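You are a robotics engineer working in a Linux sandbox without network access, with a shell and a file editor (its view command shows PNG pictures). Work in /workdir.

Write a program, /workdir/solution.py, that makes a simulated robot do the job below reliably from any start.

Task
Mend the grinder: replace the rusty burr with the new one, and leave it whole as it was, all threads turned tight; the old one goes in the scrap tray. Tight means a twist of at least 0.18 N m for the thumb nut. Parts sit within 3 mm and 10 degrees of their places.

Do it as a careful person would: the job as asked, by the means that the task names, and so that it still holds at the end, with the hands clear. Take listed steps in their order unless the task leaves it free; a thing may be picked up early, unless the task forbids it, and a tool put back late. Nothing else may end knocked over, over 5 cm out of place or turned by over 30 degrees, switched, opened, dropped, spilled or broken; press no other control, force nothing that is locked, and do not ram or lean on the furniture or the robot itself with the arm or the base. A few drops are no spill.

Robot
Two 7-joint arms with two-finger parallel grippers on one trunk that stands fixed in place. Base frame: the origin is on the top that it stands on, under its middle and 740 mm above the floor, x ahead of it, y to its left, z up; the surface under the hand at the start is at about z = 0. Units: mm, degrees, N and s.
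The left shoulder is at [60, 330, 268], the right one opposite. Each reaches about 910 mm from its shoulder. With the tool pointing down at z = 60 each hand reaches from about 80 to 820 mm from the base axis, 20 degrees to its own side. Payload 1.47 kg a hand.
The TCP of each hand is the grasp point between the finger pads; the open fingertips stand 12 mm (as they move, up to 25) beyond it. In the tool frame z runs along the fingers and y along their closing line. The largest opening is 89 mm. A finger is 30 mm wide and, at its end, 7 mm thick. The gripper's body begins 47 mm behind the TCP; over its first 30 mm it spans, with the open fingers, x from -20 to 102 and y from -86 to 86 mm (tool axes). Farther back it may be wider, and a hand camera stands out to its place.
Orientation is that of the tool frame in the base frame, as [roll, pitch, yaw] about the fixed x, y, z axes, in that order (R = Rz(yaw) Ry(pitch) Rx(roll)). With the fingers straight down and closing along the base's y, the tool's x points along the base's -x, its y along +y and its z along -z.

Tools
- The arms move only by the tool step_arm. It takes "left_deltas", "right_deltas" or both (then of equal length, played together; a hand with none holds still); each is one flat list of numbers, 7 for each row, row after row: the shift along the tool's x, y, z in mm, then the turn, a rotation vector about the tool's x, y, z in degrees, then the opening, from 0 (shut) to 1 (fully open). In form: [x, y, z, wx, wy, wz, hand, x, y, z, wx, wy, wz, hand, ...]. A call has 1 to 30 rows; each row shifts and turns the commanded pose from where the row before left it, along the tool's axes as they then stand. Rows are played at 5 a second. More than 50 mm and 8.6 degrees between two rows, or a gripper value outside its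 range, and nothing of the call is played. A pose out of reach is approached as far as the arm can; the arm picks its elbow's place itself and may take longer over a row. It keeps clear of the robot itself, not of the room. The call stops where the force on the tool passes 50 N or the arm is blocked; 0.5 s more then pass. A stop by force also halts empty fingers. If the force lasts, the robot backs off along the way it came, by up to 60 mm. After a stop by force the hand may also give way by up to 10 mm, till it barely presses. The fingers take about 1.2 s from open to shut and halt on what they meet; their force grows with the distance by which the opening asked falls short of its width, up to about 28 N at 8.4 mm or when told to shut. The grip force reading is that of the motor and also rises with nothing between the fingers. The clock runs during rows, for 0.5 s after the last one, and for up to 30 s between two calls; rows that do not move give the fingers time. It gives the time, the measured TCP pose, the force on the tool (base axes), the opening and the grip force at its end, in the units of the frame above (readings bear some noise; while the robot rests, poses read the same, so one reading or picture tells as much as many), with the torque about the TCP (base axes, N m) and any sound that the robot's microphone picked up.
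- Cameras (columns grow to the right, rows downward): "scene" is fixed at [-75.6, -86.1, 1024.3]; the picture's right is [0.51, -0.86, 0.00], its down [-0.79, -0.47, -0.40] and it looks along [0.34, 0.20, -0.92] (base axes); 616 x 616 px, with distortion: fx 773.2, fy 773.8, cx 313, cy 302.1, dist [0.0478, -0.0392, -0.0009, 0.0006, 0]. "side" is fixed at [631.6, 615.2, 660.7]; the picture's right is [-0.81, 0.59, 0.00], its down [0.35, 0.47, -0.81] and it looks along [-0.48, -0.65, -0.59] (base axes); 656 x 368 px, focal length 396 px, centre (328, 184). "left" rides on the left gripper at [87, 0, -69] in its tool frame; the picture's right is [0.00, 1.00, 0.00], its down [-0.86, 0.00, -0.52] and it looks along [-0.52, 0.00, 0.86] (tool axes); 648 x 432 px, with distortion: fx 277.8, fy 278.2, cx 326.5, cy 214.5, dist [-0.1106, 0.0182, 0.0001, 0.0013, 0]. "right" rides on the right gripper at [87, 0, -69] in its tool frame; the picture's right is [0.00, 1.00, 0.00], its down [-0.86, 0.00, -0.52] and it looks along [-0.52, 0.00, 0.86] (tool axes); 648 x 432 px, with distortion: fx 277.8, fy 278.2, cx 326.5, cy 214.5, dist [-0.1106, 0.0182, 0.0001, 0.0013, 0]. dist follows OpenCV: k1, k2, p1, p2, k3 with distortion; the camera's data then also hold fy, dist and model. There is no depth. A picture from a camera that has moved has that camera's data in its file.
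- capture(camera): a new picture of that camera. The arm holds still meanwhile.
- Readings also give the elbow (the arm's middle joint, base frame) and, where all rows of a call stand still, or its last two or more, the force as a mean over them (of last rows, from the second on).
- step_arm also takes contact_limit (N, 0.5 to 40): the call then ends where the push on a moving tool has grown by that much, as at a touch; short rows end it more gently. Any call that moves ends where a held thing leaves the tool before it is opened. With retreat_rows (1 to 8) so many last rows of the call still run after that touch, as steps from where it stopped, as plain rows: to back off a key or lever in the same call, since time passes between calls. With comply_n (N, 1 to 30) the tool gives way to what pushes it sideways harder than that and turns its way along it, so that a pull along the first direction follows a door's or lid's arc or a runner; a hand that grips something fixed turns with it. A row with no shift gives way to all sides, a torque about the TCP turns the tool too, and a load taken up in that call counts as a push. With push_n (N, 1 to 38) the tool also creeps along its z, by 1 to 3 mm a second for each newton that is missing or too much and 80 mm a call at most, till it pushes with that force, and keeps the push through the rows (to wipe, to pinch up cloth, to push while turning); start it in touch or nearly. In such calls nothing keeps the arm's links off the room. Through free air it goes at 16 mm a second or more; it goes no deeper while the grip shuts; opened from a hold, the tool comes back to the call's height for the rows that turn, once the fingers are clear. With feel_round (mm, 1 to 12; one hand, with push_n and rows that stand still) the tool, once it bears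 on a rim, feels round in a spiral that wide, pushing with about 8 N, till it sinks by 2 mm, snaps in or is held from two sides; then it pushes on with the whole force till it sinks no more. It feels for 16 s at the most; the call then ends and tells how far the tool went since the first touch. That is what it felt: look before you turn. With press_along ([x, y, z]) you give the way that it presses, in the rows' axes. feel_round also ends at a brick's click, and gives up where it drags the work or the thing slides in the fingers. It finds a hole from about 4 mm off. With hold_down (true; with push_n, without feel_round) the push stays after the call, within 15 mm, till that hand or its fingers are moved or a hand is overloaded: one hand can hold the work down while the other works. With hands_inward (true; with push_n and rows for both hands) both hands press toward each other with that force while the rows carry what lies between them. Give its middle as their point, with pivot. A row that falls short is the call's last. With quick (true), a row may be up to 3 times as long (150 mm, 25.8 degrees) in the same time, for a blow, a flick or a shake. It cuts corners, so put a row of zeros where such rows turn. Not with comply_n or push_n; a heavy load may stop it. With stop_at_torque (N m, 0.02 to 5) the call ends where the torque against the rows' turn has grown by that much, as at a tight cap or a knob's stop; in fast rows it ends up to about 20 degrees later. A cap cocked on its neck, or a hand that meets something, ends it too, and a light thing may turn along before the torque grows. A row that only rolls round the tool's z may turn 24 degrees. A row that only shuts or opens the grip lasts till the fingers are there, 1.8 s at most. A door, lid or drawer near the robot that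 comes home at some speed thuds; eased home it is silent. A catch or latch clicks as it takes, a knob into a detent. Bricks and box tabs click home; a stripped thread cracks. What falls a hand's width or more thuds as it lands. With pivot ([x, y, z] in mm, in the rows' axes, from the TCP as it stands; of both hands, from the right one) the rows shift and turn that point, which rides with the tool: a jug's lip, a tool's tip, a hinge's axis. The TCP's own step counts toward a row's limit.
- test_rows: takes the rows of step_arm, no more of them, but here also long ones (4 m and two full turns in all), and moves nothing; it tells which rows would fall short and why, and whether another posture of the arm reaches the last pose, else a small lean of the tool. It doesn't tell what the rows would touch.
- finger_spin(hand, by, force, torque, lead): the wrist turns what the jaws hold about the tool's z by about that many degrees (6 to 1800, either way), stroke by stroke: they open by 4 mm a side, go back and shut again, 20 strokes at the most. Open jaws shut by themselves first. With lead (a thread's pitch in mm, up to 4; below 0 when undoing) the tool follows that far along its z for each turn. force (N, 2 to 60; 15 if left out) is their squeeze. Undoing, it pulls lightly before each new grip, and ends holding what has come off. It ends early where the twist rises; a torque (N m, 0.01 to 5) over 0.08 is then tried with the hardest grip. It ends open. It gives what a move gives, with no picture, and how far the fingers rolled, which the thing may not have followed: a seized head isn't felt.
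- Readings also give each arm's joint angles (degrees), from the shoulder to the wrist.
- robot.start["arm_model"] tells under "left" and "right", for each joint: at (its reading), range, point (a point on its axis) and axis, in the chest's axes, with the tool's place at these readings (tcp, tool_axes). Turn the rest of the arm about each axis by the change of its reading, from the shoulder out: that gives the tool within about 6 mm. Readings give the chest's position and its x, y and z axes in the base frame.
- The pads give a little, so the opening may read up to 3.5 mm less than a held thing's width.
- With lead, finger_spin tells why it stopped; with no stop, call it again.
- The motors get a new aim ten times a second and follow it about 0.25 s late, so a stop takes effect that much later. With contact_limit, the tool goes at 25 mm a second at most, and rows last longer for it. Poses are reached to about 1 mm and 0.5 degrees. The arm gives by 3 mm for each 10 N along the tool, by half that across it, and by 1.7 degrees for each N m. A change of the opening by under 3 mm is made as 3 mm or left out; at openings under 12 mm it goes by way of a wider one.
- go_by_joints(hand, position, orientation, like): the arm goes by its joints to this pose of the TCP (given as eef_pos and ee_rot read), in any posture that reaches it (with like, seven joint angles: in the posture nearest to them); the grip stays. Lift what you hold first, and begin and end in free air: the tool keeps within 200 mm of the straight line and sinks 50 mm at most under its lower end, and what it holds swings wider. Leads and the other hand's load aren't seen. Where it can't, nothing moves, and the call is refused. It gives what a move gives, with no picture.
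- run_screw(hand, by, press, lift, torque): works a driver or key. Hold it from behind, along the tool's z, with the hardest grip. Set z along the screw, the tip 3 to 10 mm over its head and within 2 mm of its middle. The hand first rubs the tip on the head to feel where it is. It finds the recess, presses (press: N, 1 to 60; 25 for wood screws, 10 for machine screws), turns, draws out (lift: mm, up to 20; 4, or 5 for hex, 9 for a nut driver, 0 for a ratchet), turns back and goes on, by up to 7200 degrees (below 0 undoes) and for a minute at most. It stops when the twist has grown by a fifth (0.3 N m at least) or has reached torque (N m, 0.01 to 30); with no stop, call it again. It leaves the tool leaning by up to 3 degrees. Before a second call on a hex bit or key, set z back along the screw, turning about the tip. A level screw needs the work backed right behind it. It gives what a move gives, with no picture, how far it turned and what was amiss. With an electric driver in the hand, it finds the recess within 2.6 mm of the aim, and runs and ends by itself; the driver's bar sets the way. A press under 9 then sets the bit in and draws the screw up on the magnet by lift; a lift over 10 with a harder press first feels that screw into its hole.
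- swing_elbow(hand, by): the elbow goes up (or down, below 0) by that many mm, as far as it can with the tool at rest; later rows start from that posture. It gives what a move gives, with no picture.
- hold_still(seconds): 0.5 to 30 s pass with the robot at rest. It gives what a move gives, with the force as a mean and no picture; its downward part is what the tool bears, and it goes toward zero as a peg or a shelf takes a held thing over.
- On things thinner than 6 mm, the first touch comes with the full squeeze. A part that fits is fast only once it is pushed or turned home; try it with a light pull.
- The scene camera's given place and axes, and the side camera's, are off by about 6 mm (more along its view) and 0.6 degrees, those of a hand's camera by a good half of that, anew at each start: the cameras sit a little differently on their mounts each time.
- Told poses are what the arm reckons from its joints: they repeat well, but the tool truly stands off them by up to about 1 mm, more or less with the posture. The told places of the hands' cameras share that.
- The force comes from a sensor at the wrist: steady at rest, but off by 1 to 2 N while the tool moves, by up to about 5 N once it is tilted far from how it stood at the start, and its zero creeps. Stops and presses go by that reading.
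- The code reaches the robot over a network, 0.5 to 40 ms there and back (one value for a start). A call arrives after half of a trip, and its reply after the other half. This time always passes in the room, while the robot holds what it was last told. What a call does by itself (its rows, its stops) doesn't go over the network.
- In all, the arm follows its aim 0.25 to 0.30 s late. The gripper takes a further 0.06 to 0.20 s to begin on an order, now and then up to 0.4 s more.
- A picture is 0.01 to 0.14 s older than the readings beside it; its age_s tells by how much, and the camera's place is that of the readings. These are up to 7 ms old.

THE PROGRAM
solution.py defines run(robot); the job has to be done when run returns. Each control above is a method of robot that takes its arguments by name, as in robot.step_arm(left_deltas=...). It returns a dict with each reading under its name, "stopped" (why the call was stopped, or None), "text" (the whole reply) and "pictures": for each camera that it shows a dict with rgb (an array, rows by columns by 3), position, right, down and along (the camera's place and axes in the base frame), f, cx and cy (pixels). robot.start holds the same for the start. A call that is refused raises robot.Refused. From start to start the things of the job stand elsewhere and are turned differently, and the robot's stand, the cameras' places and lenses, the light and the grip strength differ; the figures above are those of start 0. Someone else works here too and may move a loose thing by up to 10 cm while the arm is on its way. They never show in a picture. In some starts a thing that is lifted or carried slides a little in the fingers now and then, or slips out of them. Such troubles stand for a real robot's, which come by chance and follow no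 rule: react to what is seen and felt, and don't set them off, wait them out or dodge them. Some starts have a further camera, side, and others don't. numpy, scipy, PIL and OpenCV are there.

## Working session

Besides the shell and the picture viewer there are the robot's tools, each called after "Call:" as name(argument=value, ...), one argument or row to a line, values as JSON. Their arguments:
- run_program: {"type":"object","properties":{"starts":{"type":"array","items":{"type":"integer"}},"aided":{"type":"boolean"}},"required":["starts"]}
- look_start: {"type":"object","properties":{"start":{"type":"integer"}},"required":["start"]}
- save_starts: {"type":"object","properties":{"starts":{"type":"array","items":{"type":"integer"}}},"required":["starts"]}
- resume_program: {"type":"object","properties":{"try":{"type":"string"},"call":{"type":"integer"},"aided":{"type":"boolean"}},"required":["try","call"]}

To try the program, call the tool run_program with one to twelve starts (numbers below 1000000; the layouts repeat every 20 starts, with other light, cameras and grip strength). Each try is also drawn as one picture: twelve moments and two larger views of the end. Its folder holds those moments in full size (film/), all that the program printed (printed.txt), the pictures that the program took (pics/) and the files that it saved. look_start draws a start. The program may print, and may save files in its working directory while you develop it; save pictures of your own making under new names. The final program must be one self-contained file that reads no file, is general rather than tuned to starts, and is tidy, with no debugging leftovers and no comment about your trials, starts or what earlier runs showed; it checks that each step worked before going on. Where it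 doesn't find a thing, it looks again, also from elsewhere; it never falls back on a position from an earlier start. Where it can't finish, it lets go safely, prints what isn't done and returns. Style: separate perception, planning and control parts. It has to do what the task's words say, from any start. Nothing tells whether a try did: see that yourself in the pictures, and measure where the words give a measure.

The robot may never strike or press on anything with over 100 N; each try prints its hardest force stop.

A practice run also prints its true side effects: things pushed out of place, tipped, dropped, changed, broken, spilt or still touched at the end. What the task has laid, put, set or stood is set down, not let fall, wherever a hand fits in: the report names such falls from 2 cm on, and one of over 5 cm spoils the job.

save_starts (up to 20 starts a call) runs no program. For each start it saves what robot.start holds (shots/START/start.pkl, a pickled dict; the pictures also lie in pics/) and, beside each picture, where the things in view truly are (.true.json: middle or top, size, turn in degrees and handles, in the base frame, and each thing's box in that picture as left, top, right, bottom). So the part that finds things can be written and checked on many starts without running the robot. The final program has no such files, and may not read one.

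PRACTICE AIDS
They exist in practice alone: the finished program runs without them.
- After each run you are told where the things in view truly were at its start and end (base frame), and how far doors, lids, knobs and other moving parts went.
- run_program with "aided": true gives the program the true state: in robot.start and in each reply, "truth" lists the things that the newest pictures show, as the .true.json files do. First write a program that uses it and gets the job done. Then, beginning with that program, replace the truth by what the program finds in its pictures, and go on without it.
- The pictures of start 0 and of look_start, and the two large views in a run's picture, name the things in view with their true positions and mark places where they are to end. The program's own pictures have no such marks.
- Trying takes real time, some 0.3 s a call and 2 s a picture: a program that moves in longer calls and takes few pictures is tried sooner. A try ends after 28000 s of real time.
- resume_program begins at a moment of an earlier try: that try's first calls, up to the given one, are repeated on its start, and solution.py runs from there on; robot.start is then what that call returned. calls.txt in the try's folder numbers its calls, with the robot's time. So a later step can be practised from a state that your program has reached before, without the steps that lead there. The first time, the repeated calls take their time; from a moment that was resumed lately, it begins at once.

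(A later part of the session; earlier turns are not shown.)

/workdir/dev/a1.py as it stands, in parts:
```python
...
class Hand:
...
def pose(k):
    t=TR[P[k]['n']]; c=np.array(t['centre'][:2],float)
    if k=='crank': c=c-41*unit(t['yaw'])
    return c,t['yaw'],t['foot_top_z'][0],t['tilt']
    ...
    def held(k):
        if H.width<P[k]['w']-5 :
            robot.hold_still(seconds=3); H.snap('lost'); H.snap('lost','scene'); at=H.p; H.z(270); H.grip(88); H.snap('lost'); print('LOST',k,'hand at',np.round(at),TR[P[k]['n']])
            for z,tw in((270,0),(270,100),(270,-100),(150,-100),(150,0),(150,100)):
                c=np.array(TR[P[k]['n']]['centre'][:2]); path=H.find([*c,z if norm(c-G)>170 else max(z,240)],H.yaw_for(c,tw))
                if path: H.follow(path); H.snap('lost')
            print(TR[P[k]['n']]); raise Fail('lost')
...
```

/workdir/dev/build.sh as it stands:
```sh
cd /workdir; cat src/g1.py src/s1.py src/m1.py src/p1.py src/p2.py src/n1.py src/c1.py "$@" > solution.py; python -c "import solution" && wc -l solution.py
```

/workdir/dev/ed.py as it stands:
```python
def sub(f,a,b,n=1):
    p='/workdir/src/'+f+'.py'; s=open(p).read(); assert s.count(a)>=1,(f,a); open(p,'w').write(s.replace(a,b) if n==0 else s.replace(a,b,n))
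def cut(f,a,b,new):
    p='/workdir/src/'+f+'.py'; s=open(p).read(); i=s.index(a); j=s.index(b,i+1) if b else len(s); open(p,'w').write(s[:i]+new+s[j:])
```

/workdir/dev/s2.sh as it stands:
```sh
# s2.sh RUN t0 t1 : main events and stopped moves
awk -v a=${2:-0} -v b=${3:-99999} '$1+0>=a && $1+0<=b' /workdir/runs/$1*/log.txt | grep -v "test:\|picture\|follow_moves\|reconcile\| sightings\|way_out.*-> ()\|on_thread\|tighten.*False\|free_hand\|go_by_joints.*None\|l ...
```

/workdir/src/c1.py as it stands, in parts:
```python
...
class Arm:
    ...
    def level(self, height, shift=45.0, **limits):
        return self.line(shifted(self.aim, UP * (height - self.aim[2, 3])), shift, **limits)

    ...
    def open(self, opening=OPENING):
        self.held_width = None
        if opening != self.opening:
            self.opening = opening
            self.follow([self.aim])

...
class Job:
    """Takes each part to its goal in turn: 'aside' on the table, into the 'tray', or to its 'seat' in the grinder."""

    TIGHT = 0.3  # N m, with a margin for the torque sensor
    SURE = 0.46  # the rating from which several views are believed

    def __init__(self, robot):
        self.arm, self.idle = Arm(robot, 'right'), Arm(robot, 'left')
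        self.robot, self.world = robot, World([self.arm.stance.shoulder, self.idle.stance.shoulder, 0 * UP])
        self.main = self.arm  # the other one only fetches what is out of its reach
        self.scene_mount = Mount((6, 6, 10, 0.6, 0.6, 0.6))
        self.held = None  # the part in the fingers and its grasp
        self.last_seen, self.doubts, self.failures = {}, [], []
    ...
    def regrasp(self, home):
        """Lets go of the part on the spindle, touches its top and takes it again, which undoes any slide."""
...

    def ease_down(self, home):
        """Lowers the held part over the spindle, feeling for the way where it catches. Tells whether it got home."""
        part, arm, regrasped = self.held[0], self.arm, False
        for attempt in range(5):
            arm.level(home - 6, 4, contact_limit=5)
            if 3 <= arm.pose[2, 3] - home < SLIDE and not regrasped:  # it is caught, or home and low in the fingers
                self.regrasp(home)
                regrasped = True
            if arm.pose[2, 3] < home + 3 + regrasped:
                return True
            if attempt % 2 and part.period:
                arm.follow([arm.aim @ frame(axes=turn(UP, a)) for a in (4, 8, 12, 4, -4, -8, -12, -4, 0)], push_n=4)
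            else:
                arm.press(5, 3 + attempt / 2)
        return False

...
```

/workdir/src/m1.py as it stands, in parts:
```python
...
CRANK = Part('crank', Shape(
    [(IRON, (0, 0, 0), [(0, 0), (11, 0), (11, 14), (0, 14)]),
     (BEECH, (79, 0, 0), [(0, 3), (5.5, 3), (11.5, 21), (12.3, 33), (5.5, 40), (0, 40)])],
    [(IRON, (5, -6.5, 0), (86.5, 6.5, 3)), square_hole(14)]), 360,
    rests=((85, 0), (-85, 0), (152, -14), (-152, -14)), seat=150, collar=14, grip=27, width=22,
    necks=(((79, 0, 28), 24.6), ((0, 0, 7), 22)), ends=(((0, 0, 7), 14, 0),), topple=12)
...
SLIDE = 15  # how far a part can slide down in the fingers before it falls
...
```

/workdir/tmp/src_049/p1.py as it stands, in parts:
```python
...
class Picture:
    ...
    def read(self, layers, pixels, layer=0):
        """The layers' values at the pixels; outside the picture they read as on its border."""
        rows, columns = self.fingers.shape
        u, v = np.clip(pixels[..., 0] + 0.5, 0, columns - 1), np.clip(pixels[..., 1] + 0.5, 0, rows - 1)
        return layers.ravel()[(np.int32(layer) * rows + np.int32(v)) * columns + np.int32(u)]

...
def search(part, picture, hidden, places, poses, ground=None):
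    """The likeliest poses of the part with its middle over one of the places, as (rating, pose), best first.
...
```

```bash
cd /workdir && f(){ awk -v a=$2 -v b=$3 '$1+0>=a && $1+0<=b' runs/$1/log.txt | grep -v "test:" | sed 's/ J \[[^]]*\]//; s/stopped in row [0-9]* (right hand)://; s/  */ /g' | cut -c1-230; }; f 054_start118 645 666; echo; f 054_start118 772 817
```

```text
 646.0 f1 {'contact_limit': 12} [176.7 -37.2 90.9 y-165 l0] err [-1.4 0.5 -0.1] F [ 0.5 -0.2 0.1] Tz 0.01 w 42.4 
 646.7 f1 [176.8 -37.3 90.9 y-165 l0] err [-1.3 0.4 -0.1] F [ 0.4 -0.2 0.2] Tz 0.02 w 42.4 
 646.7 picture 37
 646.7 confirm lid pic37 [178.1 -37.7 -0.0 y-120 t0] -> [178.0 -37.6 -0.0 y-120 t0] 0.69 true-seen [-1. -1.4 -0.3] yaw -120.0 tilt 0
 646.7 follow_moves pic37 -> False cpu0.1
 648.0 f1 {'contact_limit': 10} [176.6 -37.1 81.2 y-165 l0] err [-1.4 0.5 0.1] F [-0.1 0. -0.1] Tz 0.01 w 42.4 
 648.8 f1 [178.2 -37.7 80.9 y-165 l0] err [ 0.2 -0.1 -0.2] F [ 0.1 -0.3 0.3] Tz 0.01 w 42.4 
 650.5 f6 {'contact_limit': 6} [177.5 -37.0 51.2 y-165 l0] err [-0.5 0.6 0.1] F [0.2 0.2 0.4] Tz 0.01 w 42.4 
 651.9 f1 [177.5 -37.0 51.2 y-165 l0] err [-0.5 0.6 0.1] F [0.5 0.1 0.1] Tz -0.01 w 24.8 
 651.9 pick lid Plan(seat hold[0.0 -0.0 51.1 y-45 l0] w25+17 n1) -> True cpu0.3
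 651.9 way_out lid [178.0 -37.6 51.1 y15 t180] -> () cpu0.0
 651.9 f0 {'contact_limit': 10} [177.5 -37.0 51.2 y-165 l0] err F [0.5 0.1 0.1] Tz -0.01 w 24.8 true-believed [-0.8 -1. -5.4] tilt 0 yaw -120.0
 654.5 f9 [221.0 121.0 234.7 y-135 l0] err [ 1. 0.2 -0.4] F [ 0.1 -0.1 -0.7] Tz 0.02 w 24.8 true-believed [-0.3 -1.2 -5.9] tilt 0 yaw -90.0
 654.5 carry seat -> [220.0 120.8 160.1 y45 t180] cpu0.1
 655.2 f1 [221.7 120.6 234.7 y-135 l0] err [ 0.8 0.3 -0.4] F [ 0.1 -0.1 -0.6] Tz 0.01 w 24.8 true-believed [-1. -0.7 -5.9] tilt 0 yaw -90.0
 656.0 f1 [220.4 120.1 235.2 y-135 l0] err [-0.5 -0.2 0.1] F [ 0. 0. -0.6] Tz 0.01 w 24.8 true-believed [-0.5 -1.4 -5.4] tilt 0 yaw -90.0
 656.7 f1 [220.9 120.6 235.0 y-135 l0] err [ 0. 0.3 -0.1] F [ 0.1 0.1 -0.8] Tz 0.0 w 24.8 true-believed [-0.3 -1. -5.2] tilt 0 yaw -90.0
 661.4 f21 {'contact_limit': 5} [220.9 120.7 161.6 y-135 l0] err [0. 0.4 7.5] F [ 0. -0.8 1.9] Tz -0.01 w 24.8 the force on the tool changed by as mu true-believed [-0.3 -1. -1.8] tilt 0 yaw -90.0
 662.6 f1 [220.9 120.7 161.6 y-135 l0] err [0. 0.4 0. ] F [ 0.2 -0.1 0.3] Tz 0.0 w 42.4 true-believed [-0.3 -1. -1.8] tilt 0 yaw -90.0
 664.6 f7 [221.2 120.8 251.1 y-135 l0] err [ 0.3 0.5 -0.4] F [-0.1 -0.2 0.1] Tz 0.0 w 42.4 
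 665.3 f1 [221.0 120.9 251.0 y-135 l0] err [ 0.1 0.6 -0.5] F [-0.2 -0.1 0.1] Tz 0.0 w 42.4 
 665.3 picture 38
 665.3 sighting_on_spindle lid pic38 -> (0.72 [221.2 121.2 114.0 y-90 t0]) cpu0.4
 665.3 insert -> None cpu0.5
 665.3 INSERTED lid slide 5.1 off 1.0 true z 132.0 tilt 0 dt 13
 665.3 plan crank seat [220.9 120.3 251.5 y45 t180] -> Plan(seat hold[0.0 0.0 27.0 y0 l0] w22+17 n15) cpu0.1

 772.9 f14 [220.9 122.4 216.0 y-90 l0] err [ 0.7 1.2 -0.1] F [ 0.3 -0.3 -1.1] Tz 0.02 w 22.4 true-believed [ 0.2 -2.1 -1.9] tilt 1 yaw -90.0
 772.9 carry seat -> [220.2 121.2 177.1 y90 t180] cpu0.1
 773.6 f1 [222.6 121.0 215.5 y-90 l0] err [ 0.7 0.2 -0.6] F [ 0. -0.3 -0.8] Tz 0.01 w 22.4 true-believed [ 0.6 -2.7 -2.5] tilt 1 yaw -90.0
 774.5 f1 [221.4 121.0 217.0 y-90 l0] err [-0.5 0.2 0.9] F [ 0.1 0. -0.6] Tz 0.01 w 22.4 true-believed [ 0.4 -2.7 -2.1] tilt 0 yaw -89.0
 775.2 f1 [222.2 120.8 215.4 y-90 l1] err [ 0.3 -0. -0.7] F [ 0.3 -0.2 -0.7] Tz 0.01 w 22.4 true-believed [ 0.6 -2.6 -1.8] tilt 1 yaw -89.0
 777.5 f12 {'contact_limit': 5} [221.5 121.3 190.1 y-90 l1] err [-0.4 0.5 19. ] F [-1.8 0.1 -0.2] Tz -0.01 w 22.4 the force on the tool changed by as muc true-believed [ 0.3 -2.1 -2.5] tilt 1 yaw -89.0
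 778.7 f1 [222.2 121.0 190.2 y-90 l1] err [0.3 0.2 0.1] F [-0.1 -0.1 0. ] Tz 0.01 w 39.2 true-believed [ -2.4 -4.8 -15.6] tilt 23 yaw -94.0
 779.4 f1 [223.1 121.0 205.5 y-90 l1] err [1.2 0.2 0. ] F [ 0.2 -0.4 -0.1] Tz 0.02 w 39.7 true-believed [ -3.2 -4.8 -30.9] tilt 23 yaw -94.0
 780.8 f1 [222.4 121.7 205.6 y-90 l1] err [0.5 0.9 0.1] F [ 0.1 -0.3 -0.1] Tz 0.0 w 17.6 true-believed [ -2.5 -5.5 -31. ] tilt 23 yaw -94.0
 781.9 f9 {'contact_limit': 4} [222.7 121.4 204.3 y-90 l1] err [ 0.8 0.6 20.8] F [ 0.1 -0.3 -0.1] Tz 0.01 w 17.3 the force on the tool changed by as muc true-believed [ -0.8 -4.2 -26.7] tilt 16 yaw -90.0
 782.7 f1 [222.2 121.4 206.3 y-90 l1] err [0.3 0.6 0. ] F [ 0.4 -0.2 -0.1] Tz 0.0 w 17.3 true-believed [ -0.3 -4.2 -28.7] tilt 16 yaw -90.0
 783.8 f1 [222.2 121.4 206.2 y-90 l1] err [ 0.3 0.6 -0.1] F [ 0.3 -0.2 -0.1] Tz 0.01 w 39.2 true-believed [ -0.3 -4.2 -28.6] tilt 16 yaw -90.0
 785.0 f3 {'contact_limit': 6} [221.9 121.0 193.0 y-90 l1] err [0. 0.2 0.1] F [ 0.1 -0.3 -0.1] Tz 0.01 w 39.7 true-believed [ -0.1 -3.8 -15.4] tilt 16 yaw -90.0
 786.3 f1 [221.6 121.1 193.0 y-90 l1] err [-0.3 0.3 0.1] F [-1.1 -0.5 0.3] Tz -0.01 w 22.1 true-believed [ 0.2 -3.9 -15.4] tilt 17 yaw -90.0
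 786.3 REGRASP crank excess 13.0 -> 15.9 true z 180.0 -> 170.0 tilt 17
 803.4 f2 {'push_n': 5, 'feel_round': 3.0} [218.3 122.8 192.5 y-89 l0] err [-3.6 2. -0.4] F [ 3.3 -1. 0. ] Tz 0.03 w 22.1 true-believed [-0.3 -3.6 -9.1] tilt 8 yaw -89.0
 804.3 f6 {'contact_limit': 5} [218.5 122.7 192.1 y-89 l0] err [ 0.2 -0.1 21. ] F [ 2.5 -1.4 0.7] Tz 0.02 w 22.1 the force on the tool changed by as muc true-believed [-0.5 -4.5 -8.7] tilt 7 yaw -89.0
 806.7 f9 {'push_n': 4} [218.3 122.5 191.5 y-89 l0] err [ 0. -0.3 -0.6] F [ 3.1 -2.6 3.3] Tz 0.03 w 22.1 true-believed [ 0.6 -4.3 -8.1] tilt 7 yaw -89.0
 807.6 f6 {'contact_limit': 5} [218.2 122.9 191.3 y-89 l0] err [-0.1 0.4 20.2] F [ 2.6 -1.4 1.1] Tz 0.02 w 22.1 the force on the tool changed by as muc true-believed [-0.2 -3.7 -7. ] tilt 6 yaw -89.0
 811.5 f2 {'push_n': 5, 'feel_round': 4.0} [219.3 122.4 181.7 y-89 l0] err [ 1. -0.1 -9.6] F [ 0.5 -0.4 1. ] Tz 0.01 w 22.1 it sank and bears again, or is held fro true-believed [-0.2 -4.2 -6.4] tilt 4 yaw -89.0
 812.5 f3 {'contact_limit': 5} [219.4 122.4 180.9 y-89 l1] err [0.1 0. 9.8] F [ 0.7 -0.1 0.1] Tz 0.0 w 22.1 the force on the tool changed by as muc true-believed [-0.3 -3.2 -3.6] tilt 0 yaw -89.0
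 813.7 f1 [219.2 122.2 181.7 y-89 l0] err [-0.1 -0.2 0.8] F [ 0.1 -0.1 0.2] Tz 0.01 w 39.7 true-believed [-0.1 -5. -9.4] tilt 10 yaw -90.0
 815.4 f6 [219.4 121.8 254.8 y-89 l1] err [ 0.6 -0.2 1. ] F [ 0. -0.4 -0.1] Tz 0.0 w 39.7 
 816.4 f1 [218.6 122.4 254.6 y-89 l0] err [-0.2 0.4 0.8] F [-0.1 -0.3 0. ] Tz 0.01 w 44.5 
 816.4 picture 49
 816.4 sighting_on_spindle crank pic49 -> (0.49 [220.4 121.5 148.8 y-90 t0]) cpu0.5
 816.4 insert -> None cpu0.6
 816.4 INSERTED crank slide 2.1 off 1.7 true z 165.0 tilt 10 dt 47
 816.4 plan crank aside [218.8 122.0 253.8 y91 t180] -> Plan(aside hold[0.0 0.0 27.0 y0 l0] w22+17 n1) cpu0.5
 816.4 f0 [218.6 122.4 254.6 y-89 l0] err F [-0.1 -0.3 0. ] Tz 0.01 w 44.5 
```

```bash
cd /workdir && W=170 bash dev/s2.sh 054_start105 560 730
```

```text
 561 pick new burr Plan(seat hold[0 0 71 y-90 l0] w17+17 n4) -> True
 561 way_out new burr [153 139 71 y135 t180] -> ([153 139 75 y135 t180] [153 144 75 y135 t180])
 563 HEARD ['heard: thud']
 563 f9 [190 221 239 y-72 l0] err [-30 -48 -17] F [-1. 0 0. ] Tz 0 w 0 J [ 40 24 45 91 -18 73 -20] stopped in row 7 (right hand): the held thing left the tool; the comma 
 563 carry seat RAISED Mishap('it slipped from the fingers')
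 563 insert RAISED Mishap('it slipped from the fingers')
 563 INSERTED new burr slide 3 off 0 true z 15 tilt 95 dt 3
 569 sighting_on_spindle new burr pic45 -> (0.27 [221 269 66 y-90 t1])
 583 examine new burr [177 156 16 y90 t96] -> (0.58 [177 157 16 y86 t95])
 583 plan new burr seat [177 129 119 y176 t180] -> Plan(aside hold[-17 0 28 y90 l90] w56+17 n1)
 599 pick new burr Plan(aside hold[-17 0 28 y90 l90] w56+17 n1) -> True
 602 carry aside -> [280 128 31 y180 t172]
 611 set_down aside -> None
 611 plan new burr seat [280 121 74 y180 t172] -> Plan(aside hold[-17 0 56 y0 l48] w18+17 n16)
 622 pick new burr Plan(aside hold[-17 0 56 y0 l48] w18+17 n16) RAISED Mishap('the hand met something')
 633 park -> True
 649 examine new burr [280 159 16 y89 t99] -> (0.60 [281 159 17 y87 t99])
 649 plan new burr seat [280 131 119 y-86 t180] -> Plan(aside hold[-19 0 50 y180 l72] w18+17 n6)
 663 pick new burr Plan(aside hold[-19 0 50 y180 l72] w18+17 n6) -> True
 670 carry aside -> [313 77 56 y60 t120]
 670 confirm crank pic58 [221 112 0 y-179 t0] -> None 0.35 
 680 set_down aside -> None
 688 park -> True
 688 plan new burr seat [370 -560 400 y-37 t180] -> Plan(seat hold[0 0 68 y90 l0] w17+17 n26)
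 706 pick new burr Plan(seat hold[0 0 74 y90 l0] w17+17 n26) -> True
 709 carry seat -> [220 270 133 y-0 t180]
 727 REGRASP new burr excess 6 -> 1 true z 94 -> 94 tilt 0
```

```bash
cd /workdir && python - <<'EOF'
exec(open('/workdir/dev/ed.py').read())
cut('c1',"    def ease_down(self, home):","            if attempt % 2 and part.period:",'''    def ease_down(self, home):
        """Lowers the held part over the spindle, feeling for the way where it catches. Tells whether it got home.

        A hand that stops a little too high may also hold a part that is home but has slid, so it takes it afresh.
        With the crank it feels first, since that tips and jams if it is let go while caught.
        """
        part, arm, regrasped = self.held[0], self.arm, False
        for attempt in range(5):
            arm.level(home - 6, 4, contact_limit=5)
            if self.HOME <= arm.pose[2, 3] - home < SLIDE and not regrasped and (attempt or part is not CRANK):
                self.regrasp(home)
                regrasped = True
            if arm.pose[2, 3] - home < self.HOME:
                return True
''')
sub('c1',"""    SURE = 0.46""","""    HOME = 3.5  # how far above its seat a part may seem to be
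    SURE = 0.46""")
EOF
bash dev/build.sh dev/tail.py dev/slide.py; awk 'length>120' src/*.py | head
```

```text
2099 solution.py
```

Call:
run_program(
  starts=[101,102,104,116,119,126],
  aided=true,
)

```text
start 101: the program ran to its end; ended at 1055 s after 751 calls; force stops 0; side effects: none; picture: runs/055_start101/film.png
truly, at the start (base frame, mm): new burr middle [200.0, -36.0, 28.0], turned 90.0 degrees; hopper lid middle [170.0, 120.0, 132.0], turned -90.0 degrees; grinder crank middle [170.0, 79.0, 170.0], turned -90.0 degrees; thumb nut middle [170.0, 120.0, 174.0], turned -90.0 degrees; scrap tray top [220.0, -190.0, 4.0], turned -90.0 degrees; grinder leaflet middle [488.0, 35.0, 133.0], turned -100.0 degrees; grounds drawer middle [155.0, 120.0, 24.0], slid to 0.0 (shut 0.0, open 60.0)
truly, at the end (base frame, mm): new burr middle [170.0, 120.0, 94.0], turned 90.0 degrees; hopper lid middle [170.0, 121.0, 132.0], turned -90.0 degrees; grinder crank middle [168.0, 80.0, 170.0], turned -93.0 degrees; thumb nut middle [170.0, 120.0, 174.0], turned -109.0 degrees; rusty burr middle [219.0, -188.0, 32.0], turned -120.0 degrees; scrap tray top [220.0, -190.0, 4.0], turned -90.0 degrees; scrap tray middle [220.0, -190.0, 14.0], turned -90.0 degrees; grinder leaflet middle [488.0, 35.0, 133.0], turned -100.0 degrees; grounds drawer middle [155.0, 120.0, 24.0], slid to 0.0 (shut 0.0, open 60.0); clay dish middle [560.0, 650.0, 19.0], turned -90.0 degrees
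truly, parts that move: grounds drawer slides from 0 (shut) to 60 (open) mm: 0 at the start, 0 to 0 on the way, 0 at the end
Done: the new burr is in, the thumb nut is tight and the rusty burr is in the scrap tray.
t 1055 real 1289 cpu 79 pics 54 tests 174

start 102: the program ran to its end; ended at 1162 s after 858 calls; force stops 0; side effects: none; picture: runs/055_start102/film.png
truly, at the start (base frame, mm): new burr middle [87.0, 222.0, 28.0], turned 141.0 degrees; hopper lid middle [220.0, 270.0, 132.0], turned -90.0 degrees; grinder crank middle [220.0, 229.0, 170.0], turned -90.0 degrees; thumb nut middle [220.0, 270.0, 174.0], turned -90.0 degrees; scrap tray top [270.0, -40.0, 4.0], turned -90.0 degrees; scrap tray middle [270.0, -40.0, 14.0], turned -90.0 degrees; grounds drawer middle [205.0, 270.0, 24.0], slid to 0.0 (shut 0.0, open 60.0)
truly, at the end (base frame, mm): new burr middle [221.0, 269.0, 94.0], turned 90.0 degrees; hopper lid middle [220.0, 270.0, 132.0], turned -91.0 degrees; grinder crank middle [221.0, 230.0, 170.0], turned -90.0 degrees; thumb nut middle [220.0, 270.0, 174.0], turned -69.0 degrees; rusty burr middle [270.0, -38.0, 32.0], turned -120.0 degrees; scrap tray top [270.0, -40.0, 4.0], turned -90.0 degrees; scrap tray middle [270.0, -40.0, 14.0], turned -90.0 degrees; grounds drawer middle [205.0, 270.0, 24.0], slid to 0.0 (shut 0.0, open 60.0)
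truly, parts that move: grounds drawer slides from 0 (shut) to 60 (open) mm: 0 at the start, 0 to 0 on the way, 0 at the end
Done: the new burr is in, the thumb nut is tight and the rusty burr is in the scrap tray.
t 1162 real 1414 cpu 78 pics 57 tests 186

start 104: the program ran to its end; ended at 1034 s after 776 calls; force stops 0; side effects: none; picture: runs/055_start104/film.png
truly, at the start (base frame, mm): new burr middle [387.0, 89.0, 28.0], turned -70.0 degrees; hopper lid middle [220.0, 170.0, 132.0], turned -90.0 degrees; grinder crank middle [220.0, 129.0, 170.0], turned -90.0 degrees; thumb nut middle [220.0, 170.0, 174.0], turned -90.0 degrees; scrap tray top [270.0, -140.0, 4.0], turned -90.0 degrees; grinder leaflet middle [570.0, 44.0, 133.0], turned -93.0 degrees; scrap tray middle [270.0, -140.0, 14.0], turned -90.0 degrees; grounds drawer middle [205.0, 170.0, 24.0], slid to 0.0 (shut 0.0, open 60.0)
truly, at the end (base frame, mm): new burr middle [220.0, 169.0, 94.0], turned -90.0 degrees; hopper lid middle [220.0, 171.0, 132.0], turned -90.0 degrees; grinder crank middle [218.0, 130.0, 170.0], turned -93.0 degrees; thumb nut middle [220.0, 170.0, 174.0], turned -70.0 degrees; rusty burr middle [270.0, -137.0, 32.0], turned -121.0 degrees; scrap tray top [270.0, -140.0, 4.0], turned -90.0 degrees; scrap tray middle [270.0, -140.0, 14.0], turned -90.0 degrees; grinder leaflet middle [570.0, 44.0, 133.0], turned -93.0 degrees; grounds drawer middle [205.0, 170.0, 24.0], slid to 0.0 (shut 0.0, open 60.0)
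truly, parts that move: grounds drawer slides from 0 (shut) to 60 (open) mm: 0 at the start, 0 to 0 on the way, 0 at the end
Done: the new burr is in, the thumb nut is tight and the rusty burr is in the scrap tray.
t 1034 real 1255 cpu 73 pics 55 tests 176

start 116: the program ran to its end; ended at 998 s after 743 calls; force stops 0; side effects: none; picture: runs/055_start116/film.png
truly, at the start (base frame, mm): new burr middle [362.0, -42.0, 28.0], turned 75.0 degrees; hopper lid middle [270.0, 120.0, 132.0], turned -90.0 degrees; grinder crank middle [270.0, 79.0, 170.0], turned -90.0 degrees; thumb nut middle [270.0, 120.0, 174.0], turned -90.0 degrees; scrap tray top [211.0, -43.0, 4.0], turned 61.0 degrees; grounds drawer middle [255.0, 120.0, 24.0], slid to 0.0 (shut 0.0, open 60.0); grinder leaflet middle [583.0, 28.0, 133.0], turned -106.0 degrees
truly, at the end (base frame, mm): new burr middle [270.0, 120.0, 94.0], turned -2.0 degrees; hopper lid middle [271.0, 120.0, 132.0], turned -90.0 degrees; grinder crank middle [268.0, 80.0, 170.0], turned -93.0 degrees; thumb nut middle [270.0, 120.0, 174.0], turned -92.0 degrees; rusty burr middle [213.0, -42.0, 32.0], turned -119.0 degrees; scrap tray top [211.0, -43.0, 4.0], turned 61.0 degrees; scrap tray middle [211.0, -43.0, 14.0], turned 61.0 degrees; grounds drawer middle [255.0, 120.0, 24.0], slid to 0.0 (shut 0.0, open 60.0); grinder leaflet middle [583.0, 28.0, 133.0], turned -106.0 degrees
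truly, parts that move: grounds drawer slides from 0 (shut) to 60 (open) mm: 0 at the start, 0 to 0 on the way, 0 at the end
Done: the new burr is in, the thumb nut is tight and the rusty burr is in the scrap tray.
t 998 real 1203 cpu 71 pics 54 tests 174

start 119: the program ran to its end; ended at 1100 s after 784 calls; force stops 0; side effects: none; picture: runs/055_start119/film.png
truly, at the start (base frame, mm): new burr middle [105.0, -11.0, 28.0], turned 27.0 degrees; hopper lid middle [220.0, 120.0, 132.0], turned -90.0 degrees; grinder crank middle [220.0, 79.0, 170.0], turned -90.0 degrees; thumb nut middle [220.0, 120.0, 174.0], turned -90.0 degrees; scrap tray top [259.0, -122.0, 4.0], turned -21.0 degrees; grinder leaflet middle [507.0, 255.0, 133.0], turned -110.0 degrees; scrap tray middle [259.0, -122.0, 14.0], turned -21.0 degrees; grounds drawer middle [205.0, 120.0, 24.0], slid to 0.0 (shut 0.0, open 60.0)
truly, at the end (base frame, mm): new burr middle [220.0, 120.0, 94.0], turned 0.0 degrees; hopper lid middle [220.0, 121.0, 132.0], turned -90.0 degrees; grinder crank middle [218.0, 80.0, 170.0], turned -93.0 degrees; thumb nut middle [220.0, 120.0, 174.0], turned -62.0 degrees; rusty burr middle [259.0, -119.0, 32.0], turned -111.0 degrees; scrap tray top [259.0, -122.0, 4.0], turned -21.0 degrees; scrap tray middle [259.0, -122.0, 14.0], turned -21.0 degrees; grounds drawer middle [205.0, 120.0, 24.0], slid to 0.0 (shut 0.0, open 60.0)
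truly, parts that move: grounds drawer slides from 0 (shut) to 60 (open) mm: 0 at the start, 0 to 0 on the way, 0 at the end
thumb nut: it slipped from the fingers
Done: the new burr is in, the thumb nut is tight and the rusty burr is in the scrap tray.
t 1100 real 1318 cpu 77 pics 59 tests 180

start 126: the program ran to its end; ended at 1271 s after 987 calls; force stops 0; side effects: none; picture: runs/055_start126/film.png
truly, at the start (base frame, mm): new burr middle [362.0, 110.0, 28.0], turned 128.0 degrees; hopper lid middle [270.0, 270.0, 132.0], turned -90.0 degrees; grinder crank middle [270.0, 229.0, 170.0], turned -90.0 degrees; thumb nut middle [270.0, 270.0, 174.0], turned -90.0 degrees; scrap tray top [320.0, -40.0, 4.0], turned -90.0 degrees; grounds drawer middle [255.0, 270.0, 24.0], slid to 0.0 (shut 0.0, open 60.0); grinder leaflet middle [580.0, 191.0, 133.0], turned -79.0 degrees
truly, at the end (base frame, mm): new burr middle [270.0, 270.0, 94.0], turned 180.0 degrees; hopper lid middle [270.0, 269.0, 132.0], turned -90.0 degrees; grinder crank middle [268.0, 230.0, 170.0], turned -93.0 degrees; thumb nut middle [270.0, 270.0, 174.0], turned -103.0 degrees; rusty burr middle [321.0, -39.0, 32.0], turned -120.0 degrees; scrap tray top [320.0, -40.0, 4.0], turned -90.0 degrees; scrap tray middle [320.0, -40.0, 14.0], turned -90.0 degrees; grinder leaflet middle [580.0, 191.0, 133.0], turned -79.0 degrees; grounds drawer middle [255.0, 270.0, 24.0], slid to 0.0 (shut 0.0, open 60.0)
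truly, parts that move: grounds drawer slides from 0 (shut) to 60 (open) mm: 0 at the start, 0 to 0 on the way, 0 at the end
rusty burr: it slipped from the fingers
lid: it slipped from the fingers
crank: it slipped from the fingers
thumb nut: it slipped from the fingers
thumb nut: it did not stay where it was set down
Done: the new burr is in, the thumb nut is tight and the rusty burr is in the scrap tray.
t 1271 real 1470 cpu 118 pics 91 tests 270
```

```bash
cd /workdir; python - <<'EOF'
import glob,re,collections
ins=collections.Counter(); rg=collections.defaultdict(list)
for f in sorted(glob.glob('runs/055_*/log.txt')):
    for l in open(f):
        m=re.search(r'INSERTED (\w+).*true z ([\d.]+) tilt (\d+) dt (\d+)',l)
        if m:
            ins[m.group(1),m.group(2)]+=1
            if int(m.group(4))>42: print(f[5:17],l.strip())
        m=re.search(r'REGRASP (\w+).*excess ([\d.]+) -> ([-\d.]+)',l)
        if m: rg[m.group(1)].append(float(m.group(3)))
        if 'passed its' in l or ('insert' in l and 'RAISED' in l): print(f[5:17],l[:150].strip())
print(ins); print(dict(rg))
EOF
grep -h "tighten.*True" -B1 runs/055_*/log.txt | grep -o "Tz [-0-9.]*" | tr '\n' ' '
```

```text
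055_start101 379.9 INSERTED new burr slide 4.8 off 0.0 true z 94.0 tilt 0 dt 48
055_start102 444.1 INSERTED new burr slide 6.6 off 1.5 true z 94.0 tilt 0 dt 48
055_start119 354.7 INSERTED new burr slide 5.5 off 2.0 true z 94.0 tilt 0 dt 49
055_start126 508.6 INSERTED new burr slide 2.8 off 1.9 true z 94.0 tilt 0 dt 48
Counter({('new', '94.0'): 24, ('lid', '132.0'): 24, ('crank', '166.0'): 20, ('crank', '165.0'): 4})
{'new': [-0.1, 0.1, 0.1, -0.1, 0.3, 0.7, 0.7, 0.8, 0.2, 1.3, 1.3], 'lid': [0.4, 0.7, 0.5, 0.1, 0.5, 0.9, 1.2, 0.5, 0.8, 0.6, 0.7, 1.0, 0.3, 1.5, 0.9], 'crank': [0.5, 0.3, 0.4, 0.6, 0.6, 0.9, 1.0, 0.4, 0.7, 1.5, 1.1]}
Tz 0.29 Tz 0.39 Tz 0.36 Tz 0.36 Tz 0.37 Tz 0.37 
```

```bash
cd /workdir && bash dev/build.sh && cp solution.py tmp/clean_056.py && grep -n "open(\|pickle\|truth\|dev only\|import " solution.py | grep -v "arm.open\|def open" ; diff tmp/clean_049.py solution.py | grep -c '^[<>]'; python -m pyflakes solution.py 2>/dev/null; ls runs | sed 's/.*start//' | sort -nu | tr '\n' ' '
```

```text
1984 solution.py
6:import math
7:import re
8:from contextlib import suppress
9:from dataclasses import dataclass, replace
10:from enum import Enum
11:from functools import cached_property, lru_cache
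12:from itertools import chain, islice, product
13:from operator import itemgetter
15:import cv2
16:import numpy as np
17:from numpy.linalg import inv, norm
18:from scipy import ndimage
19:from scipy.spatial.transform import Rotation
63
0 1 2 3 4 5 6 7 8 9 10 11 12 13 20 21 22 23 24 25 26 27 28 29 30 31 32 33 34 35 100 101 102 103 104 105 107 114 115 116 117 118 119 120 121 123 124 125 126 128 129 130 131 132 133 134 137 138 147 152 200 201 202 203 204 205 206 207 208 209 210 211 212 213 214 215 216 217 218 219 220 221 222 223 224 225 226 227 228 229 230 231 232 233 234 235 242 262 
```

Call:
run_program(
  starts=[236,237,238,239,240,241,1002,243,244,245,246,247],
  aided=false,
)

```text
start 236: the program ran to its end; ended at 468 s after 358 calls; force stops 0; side effects: none; picture: runs/056_start236/film.png
truly, at the start (base frame, mm): new burr middle [362.0, -42.0, 28.0], turned 75.0 degrees; hopper lid middle [270.0, 120.0, 132.0], turned -90.0 degrees; grinder crank middle [270.0, 79.0, 170.0], turned -90.0 degrees; thumb nut middle [270.0, 120.0, 174.0], turned -90.0 degrees; scrap tray top [211.0, -43.0, 4.0], turned 61.0 degrees; grinder leaflet middle [583.0, 28.0, 133.0], turned -106.0 degrees; grounds drawer middle [255.0, 120.0, 24.0], slid to 0.0 (shut 0.0, open 60.0)
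truly, at the end (base frame, mm): new burr middle [269.0, 119.0, 94.0], turned 90.0 degrees; hopper lid middle [270.0, 121.0, 132.0], turned -90.0 degrees; grinder crank middle [268.0, 80.0, 170.0], turned -93.0 degrees; thumb nut middle [270.0, 120.0, 174.0], turned 103.0 degrees; rusty burr middle [214.0, -42.0, 32.0], turned -119.0 degrees; scrap tray top [211.0, -43.0, 4.0], turned 61.0 degrees; scrap tray middle [211.0, -43.0, 14.0], turned 61.0 degrees; grounds drawer middle [255.0, 120.0, 24.0], slid to 0.0 (shut 0.0, open 60.0); grinder leaflet middle [583.0, 28.0, 133.0], turned -106.0 degrees
truly, parts that move: grounds drawer slides from 0 (shut) to 60 (open) mm: 0 at the start, 0 to 0 on the way, 0 at the end
Done: the new burr is in, the thumb nut is tight and the rusty burr is in the scrap tray.

start 237: the program ran to its end; ended at 504 s after 360 calls; force stops 0; side effects: none; picture: runs/056_start237/film.png
truly, at the start (base frame, mm): new burr middle [246.0, 11.0, 28.0], turned 124.0 degrees; hopper lid middle [270.0, 170.0, 132.0], turned -90.0 degrees; grinder crank middle [270.0, 129.0, 170.0], turned -90.0 degrees; thumb nut middle [270.0, 170.0, 174.0], turned -90.0 degrees; scrap tray top [320.0, -140.0, 4.0], turned -90.0 degrees; grinder leaflet middle [508.0, 306.0, 133.0], turned -92.0 degrees; grounds drawer middle [255.0, 170.0, 24.0], slid to 0.0 (shut 0.0, open 60.0)
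truly, at the end (base frame, mm): new burr middle [270.0, 170.0, 94.0], turned 90.0 degrees; hopper lid middle [270.0, 169.0, 132.0], turned -90.0 degrees; grinder crank middle [268.0, 130.0, 170.0], turned -93.0 degrees; thumb nut middle [270.0, 170.0, 174.0], turned -140.0 degrees; rusty burr middle [321.0, -139.0, 32.0], turned -120.0 degrees; scrap tray top [320.0, -140.0, 4.0], turned -90.0 degrees; scrap tray middle [320.0, -140.0, 14.0], turned -90.0 degrees; grinder leaflet middle [508.0, 306.0, 133.0], turned -92.0 degrees; grounds drawer middle [255.0, 170.0, 24.0], slid to 0.0 (shut 0.0, open 60.0)
truly, parts that move: grounds drawer slides from 0 (shut) to 60 (open) mm: 0 at the start, 0 to 0 on the way, 0 at the end
Done: the new burr is in, the thumb nut is tight and the rusty burr is in the scrap tray.

start 238: the program ran to its end; ended at 623 s after 484 calls; force stops 0; side effects: none; picture: runs/056_start238/film.png
truly, at the start (base frame, mm): new burr middle [174.0, -20.0, 28.0], turned -84.0 degrees; hopper lid middle [220.0, 120.0, 132.0], turned -90.0 degrees; grinder crank middle [220.0, 79.0, 170.0], turned -90.0 degrees; thumb nut middle [220.0, 120.0, 174.0], turned -90.0 degrees; scrap tray top [323.0, -83.0, 4.0], turned 63.0 degrees; scrap tray middle [323.0, -83.0, 14.0], turned 63.0 degrees; grinder leaflet middle [572.0, 70.0, 133.0], turned -87.0 degrees; grounds drawer middle [205.0, 120.0, 24.0], slid to 0.0 (shut 0.0, open 60.0)
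truly, at the end (base frame, mm): new burr middle [220.0, 120.0, 94.0], turned 90.0 degrees; hopper lid middle [220.0, 121.0, 132.0], turned -91.0 degrees; grinder crank middle [218.0, 80.0, 170.0], turned -93.0 degrees; thumb nut middle [220.0, 120.0, 174.0], turned 106.0 degrees; rusty burr middle [323.0, -82.0, 32.0], turned -117.0 degrees; scrap tray top [323.0, -83.0, 4.0], turned 63.0 degrees; scrap tray middle [323.0, -83.0, 14.0], turned 63.0 degrees; grinder leaflet middle [572.0, 70.0, 133.0], turned -87.0 degrees; grounds drawer middle [205.0, 120.0, 24.0], slid to 0.0 (shut 0.0, open 60.0)
truly, parts that move: grounds drawer slides from 0 (shut) to 60 (open) mm: 0 at the start, 0 to 0 on the way, 0 at the end
new burr: it slipped from the fingers
lid: it slipped from the fingers
thumb nut: it is not where it was
Done: the new burr is in, the thumb nut is tight and the rusty burr is in the scrap tray.

start 239: the program ran to its end; ended at 554 s after 393 calls; force stops 0; side effects: none; picture: runs/056_start239/film.png
truly, at the start (base frame, mm): new burr middle [105.0, -11.0, 28.0], turned 27.0 degrees; hopper lid middle [220.0, 120.0, 132.0], turned -90.0 degrees; grinder crank middle [220.0, 79.0, 170.0], turned -90.0 degrees; thumb nut middle [220.0, 120.0, 174.0], turned -90.0 degrees; scrap tray top [259.0, -122.0, 4.0], turned -21.0 degrees; grinder leaflet middle [507.0, 255.0, 133.0], turned -110.0 degrees; grounds drawer middle [205.0, 120.0, 24.0], slid to 0.0 (shut 0.0, open 60.0); scrap tray middle [259.0, -122.0, 14.0], turned -21.0 degrees
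truly, at the end (base frame, mm): new burr middle [220.0, 120.0, 94.0], turned 1.0 degrees; hopper lid middle [219.0, 120.0, 132.0], turned -90.0 degrees; grinder crank middle [218.0, 80.0, 170.0], turned -93.0 degrees; thumb nut middle [220.0, 120.0, 174.0], turned -72.0 degrees; rusty burr middle [260.0, -120.0, 32.0], turned -111.0 degrees; scrap tray top [259.0, -122.0, 4.0], turned -21.0 degrees; scrap tray middle [259.0, -122.0, 14.0], turned -21.0 degrees; grounds drawer middle [205.0, 120.0, 24.0], slid to 0.0 (shut 0.0, open 60.0)
truly, parts that move: grounds drawer slides from 0 (shut) to 60 (open) mm: 0 at the start, 0 to 0 on the way, 0 at the end
thumb nut: it did not stay where it was set down
crank: it is not where it was
Done: the new burr is in, the thumb nut is tight and the rusty burr is in the scrap tray.

start 240: the program ran to its end; ended at 519 s after 377 calls; force stops 0; side effects: none; picture: runs/056_start240/film.png
truly, at the start (base frame, mm): new burr middle [150.0, -14.0, 28.0], turned 39.0 degrees; hopper lid middle [270.0, 120.0, 132.0], turned -90.0 degrees; grinder crank middle [270.0, 79.0, 170.0], turned -90.0 degrees; thumb nut middle [270.0, 120.0, 174.0], turned -90.0 degrees; scrap tray top [251.0, -123.0, 4.0], turned 88.0 degrees; grounds drawer middle [255.0, 120.0, 24.0], slid to 0.0 (shut 0.0, open 60.0); grinder leaflet middle [534.0, 61.0, 133.0], turned -101.0 degrees
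truly, at the end (base frame, mm): new burr middle [270.0, 120.0, 94.0], turned 0.0 degrees; hopper lid middle [269.0, 120.0, 132.0], turned -90.0 degrees; grinder crank middle [268.0, 80.0, 170.0], turned -93.0 degrees; thumb nut middle [270.0, 120.0, 174.0], turned 178.0 degrees; rusty burr middle [254.0, -121.0, 32.0], turned -122.0 degrees; scrap tray top [251.0, -123.0, 4.0], turned 88.0 degrees; scrap tray middle [251.0, -123.0, 14.0], turned 88.0 degrees; grounds drawer middle [255.0, 120.0, 24.0], slid to 0.0 (shut 0.0, open 60.0); grinder leaflet middle [534.0, 61.0, 133.0], turned -101.0 degrees
truly, parts that move: grounds drawer slides from 0 (shut) to 60 (open) mm: 0 at the start, 0 to 0 on the way, 0 at the end
Done: the new burr is in, the thumb nut is tight and the rusty burr is in the scrap tray.

start 241: the program ran to its end; ended at 583 s after 412 calls; force stops 0; side effects: none; picture: runs/056_start241/film.png
truly, at the start (base frame, mm): new burr middle [200.0, -36.0, 28.0], turned 90.0 degrees; hopper lid middle [170.0, 120.0, 132.0], turned -90.0 degrees; grinder crank middle [170.0, 79.0, 170.0], turned -90.0 degrees; thumb nut middle [170.0, 120.0, 174.0], turned -90.0 degrees; scrap tray top [220.0, -190.0, 4.0], turned -90.0 degrees; grinder leaflet middle [488.0, 35.0, 133.0], turned -100.0 degrees
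truly, at the end (base frame, mm): new burr middle [170.0, 120.0, 94.0], turned 90.0 degrees; hopper lid middle [170.0, 121.0, 132.0], turned -90.0 degrees; grinder crank middle [168.0, 80.0, 170.0], turned -93.0 degrees; thumb nut middle [170.0, 120.0, 174.0], turned -22.0 degrees; rusty burr middle [221.0, -187.0, 32.0], turned -120.0 degrees; scrap tray top [220.0, -190.0, 4.0], turned -90.0 degrees; scrap tray middle [220.0, -190.0, 14.0], turned -90.0 degrees; grinder leaflet middle [488.0, 35.0, 133.0], turned -100.0 degrees; grounds drawer middle [155.0, 120.0, 24.0], slid to 0.0 (shut 0.0, open 60.0); clay dish middle [560.0, 650.0, 19.0], turned -90.0 degrees
truly, parts that move: grounds drawer slides from 0 (shut) to 60 (open) mm: 0 at the start, 0 to 0 on the way, 0 at the end
thumb nut: it slipped from the fingers
Done: the new burr is in, the thumb nut is tight and the rusty burr is in the scrap tray.

start 1002: the program ran to its end; ended at 619 s after 474 calls; force stops 0; side effects: none; picture: runs/056_start1002/film.png
truly, at the start (base frame, mm): new burr middle [87.0, 222.0, 28.0], turned 141.0 degrees; hopper lid middle [220.0, 270.0, 132.0], turned -90.0 degrees; grinder crank middle [220.0, 229.0, 170.0], turned -90.0 degrees; thumb nut middle [220.0, 270.0, 174.0], turned -90.0 degrees; scrap tray top [270.0, -40.0, 4.0], turned -90.0 degrees; scrap tray middle [270.0, -40.0, 14.0], turned -90.0 degrees; grinder leaflet middle [576.0, 212.0, 133.0], turned -98.0 degrees; grounds drawer middle [205.0, 270.0, 24.0], slid to 0.0 (shut 0.0, open 60.0)
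truly, at the end (base frame, mm): new burr middle [220.0, 270.0, 94.0], turned 90.0 degrees; hopper lid middle [221.0, 270.0, 132.0], turned -90.0 degrees; grinder crank middle [218.0, 230.0, 170.0], turned -93.0 degrees; thumb nut middle [220.0, 270.0, 174.0], turned 72.0 degrees; rusty burr middle [271.0, -40.0, 32.0], turned -120.0 degrees; scrap tray top [270.0, -40.0, 4.0], turned -90.0 degrees; scrap tray middle [270.0, -40.0, 14.0], turned -90.0 degrees; grounds drawer middle [205.0, 270.0, 24.0], slid to 0.0 (shut 0.0, open 60.0)
truly, parts that move: grounds drawer slides from 0 (shut) to 60 (open) mm: 0 at the start, 0 to 0 on the way, 0 at the end
thumb nut: it slipped from the fingers
Done: the new burr is in, the thumb nut is tight and the rusty burr is in the scrap tray.

start 243: the program ran to its end; ended at 527 s after 395 calls; force stops 0; side effects: none; picture: runs/056_start243/film.png
truly, at the start (base frame, mm): new burr middle [345.0, -3.0, 28.0], turned 38.0 degrees; hopper lid middle [270.0, 120.0, 132.0], turned -90.0 degrees; grinder crank middle [270.0, 79.0, 170.0], turned -90.0 degrees; thumb nut middle [270.0, 120.0, 174.0], turned -90.0 degrees; scrap tray top [209.0, -38.0, 4.0], turned 20.0 degrees; scrap tray middle [209.0, -38.0, 14.0], turned 20.0 degrees; grounds drawer middle [255.0, 120.0, 24.0], slid to 0.0 (shut 0.0, open 60.0); grinder leaflet middle [612.0, 162.0, 133.0], turned -87.0 degrees
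truly, at the end (base frame, mm): new burr middle [270.0, 120.0, 94.0], turned 90.0 degrees; hopper lid middle [270.0, 120.0, 132.0], turned -90.0 degrees; grinder crank middle [268.0, 80.0, 170.0], turned -93.0 degrees; thumb nut middle [270.0, 120.0, 174.0], turned -169.0 degrees; rusty burr middle [211.0, -38.0, 32.0], turned -100.0 degrees; scrap tray top [209.0, -38.0, 4.0], turned 20.0 degrees; scrap tray middle [209.0, -38.0, 14.0], turned 20.0 degrees; grounds drawer middle [255.0, 120.0, 24.0], slid to 0.0 (shut 0.0, open 60.0)
truly, parts that move: grounds drawer slides from 0 (shut) to 60 (open) mm: 0 at the start, 0 to 0 on the way, 0 at the end
new burr: it is not where it was
Done: the new burr is in, the thumb nut is tight and the rusty burr is in the scrap tray.

start 244: the program ran to its end; ended at 545 s after 386 calls; force stops 0; side effects: none; picture: runs/056_start244/film.png
truly, at the start (base frame, mm): new burr middle [387.0, 89.0, 28.0], turned -70.0 degrees; hopper lid middle [220.0, 170.0, 132.0], turned -90.0 degrees; grinder crank middle [220.0, 129.0, 170.0], turned -90.0 degrees; thumb nut middle [220.0, 170.0, 174.0], turned -90.0 degrees; scrap tray top [270.0, -140.0, 4.0], turned -90.0 degrees; grinder leaflet middle [570.0, 44.0, 133.0], turned -93.0 degrees
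truly, at the end (base frame, mm): new burr middle [220.0, 170.0, 94.0], turned 1.0 degrees; hopper lid middle [220.0, 169.0, 132.0], turned -89.0 degrees; grinder crank middle [218.0, 130.0, 170.0], turned -93.0 degrees; thumb nut middle [220.0, 170.0, 174.0], turned -72.0 degrees; rusty burr middle [272.0, -138.0, 32.0], turned -120.0 degrees; scrap tray top [270.0, -140.0, 4.0], turned -90.0 degrees; scrap tray middle [270.0, -140.0, 14.0], turned -90.0 degrees; grinder leaflet middle [570.0, 44.0, 133.0], turned -93.0 degrees; grounds drawer middle [205.0, 170.0, 24.0], slid to 0.0 (shut 0.0, open 60.0)
truly, parts that move: grounds drawer slides from 0 (shut) to 60 (open) mm: 0 at the start, 0 to 0 on the way, 0 at the end
lid: it is not where it was
Done: the new burr is in, the thumb nut is tight and the rusty burr is in the scrap tray.

start 245: the program ran to its end; ended at 534 s after 413 calls; force stops 0; side effects: none; picture: runs/056_start245/film.png
truly, at the start (base frame, mm): new burr middle [289.0, 107.0, 28.0], turned 135.0 degrees; hopper lid middle [220.0, 270.0, 132.0], turned -90.0 degrees; grinder crank middle [220.0, 229.0, 170.0], turned -90.0 degrees; thumb nut middle [220.0, 270.0, 174.0], turned -90.0 degrees; scrap tray top [270.0, -40.0, 4.0], turned -90.0 degrees; grinder leaflet middle [498.0, 150.0, 133.0], turned -96.0 degrees; grounds drawer middle [205.0, 270.0, 24.0], slid to 0.0 (shut 0.0, open 60.0)
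truly, at the end (base frame, mm): new burr middle [220.0, 269.0, 94.0], turned 180.0 degrees; hopper lid middle [220.0, 270.0, 132.0], turned -90.0 degrees; grinder crank middle [218.0, 230.0, 170.0], turned -93.0 degrees; thumb nut middle [220.0, 270.0, 174.0], turned -69.0 degrees; rusty burr middle [270.0, -39.0, 32.0], turned -120.0 degrees; scrap tray top [270.0, -40.0, 4.0], turned -90.0 degrees; scrap tray middle [270.0, -40.0, 14.0], turned -90.0 degrees; grinder leaflet middle [498.0, 150.0, 133.0], turned -96.0 degrees; grounds drawer middle [205.0, 270.0, 24.0], slid to 0.0 (shut 0.0, open 60.0)
truly, parts that move: grounds drawer slides from 0 (shut) to 60 (open) mm: 0 at the start, 0 to 0 on the way, 0 at the end
Done: the new burr is in, the thumb nut is tight and the rusty burr is in the scrap tray.

start 246: the program ran to its end; ended at 727 s after 513 calls; force stops 0; side effects: none; picture: runs/056_start246/film.png
truly, at the start (base frame, mm): new burr middle [362.0, 110.0, 28.0], turned 128.0 degrees; hopper lid middle [270.0, 270.0, 132.0], turned -90.0 degrees; grinder crank middle [270.0, 229.0, 170.0], turned -90.0 degrees; thumb nut middle [270.0, 270.0, 174.0], turned -90.0 degrees; scrap tray top [320.0, -40.0, 4.0], turned -90.0 degrees; porch pitcher middle [660.0, -262.0, 69.0], turned -90.0 degrees; grounds drawer middle [255.0, 270.0, 24.0], slid to 0.0 (shut 0.0, open 60.0); grinder leaflet middle [580.0, 191.0, 133.0], turned -79.0 degrees
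truly, at the end (base frame, mm): new burr middle [270.0, 270.0, 94.0], turned -180.0 degrees; hopper lid middle [270.0, 270.0, 132.0], turned -90.0 degrees; grinder crank middle [268.0, 230.0, 170.0], turned -93.0 degrees; thumb nut middle [270.0, 270.0, 174.0], turned 120.0 degrees; rusty burr middle [320.0, -41.0, 32.0], turned -120.0 degrees; scrap tray top [321.0, -42.0, 4.0], turned -89.0 degrees; scrap tray middle [321.0, -42.0, 14.0], turned -89.0 degrees; grinder leaflet middle [580.0, 191.0, 133.0], turned -79.0 degrees; grounds drawer middle [255.0, 270.0, 24.0], slid to 0.0 (shut 0.0, open 60.0)
truly, parts that move: grounds drawer slides from 0 (shut) to 60 (open) mm: 0 at the start, 0 to 0 on the way, 0 at the end
thumb nut: it slipped from the fingers
crank: it slipped from the fingers
crank: it did not stay where it was set down
thumb nut: it slipped from the fingers
Done: the new burr is in, the thumb nut is tight and the rusty burr is in the scrap tray.

start 247: the program ran to its end; ended at 476 s after 356 calls; force stops 0; side effects: none; picture: runs/056_start247/film.png
truly, at the start (base frame, mm): new burr middle [342.0, -24.0, 28.0], turned -63.0 degrees; hopper lid middle [270.0, 70.0, 132.0], turned -90.0 degrees; grinder crank middle [270.0, 29.0, 170.0], turned -90.0 degrees; thumb nut middle [270.0, 70.0, 174.0], turned -90.0 degrees; scrap tray top [320.0, -240.0, 4.0], turned -90.0 degrees; grinder leaflet middle [541.0, 113.0, 133.0], turned -100.0 degrees; scrap tray middle [320.0, -240.0, 14.0], turned -90.0 degrees; grounds drawer middle [255.0, 70.0, 24.0], slid to 0.0 (shut 0.0, open 60.0)
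truly, at the end (base frame, mm): new burr middle [270.0, 70.0, 94.0], turned 1.0 degrees; hopper lid middle [271.0, 70.0, 132.0], turned -90.0 degrees; grinder crank middle [268.0, 30.0, 170.0], turned -93.0 degrees; thumb nut middle [270.0, 70.0, 174.0], turned -169.0 degrees; rusty burr middle [320.0, -239.0, 32.0], turned -121.0 degrees; scrap tray top [320.0, -240.0, 4.0], turned -90.0 degrees; scrap tray middle [320.0, -240.0, 14.0], turned -90.0 degrees; grounds drawer middle [255.0, 70.0, 24.0], slid to 0.0 (shut 0.0, open 60.0)
truly, parts that move: grounds drawer slides from 0 (shut) to 60 (open) mm: 0 at the start, 0 to 0 on the way, 0 at the end
Done: the new burr is in, the thumb nut is tight and the rusty burr is in the scrap tray.
```

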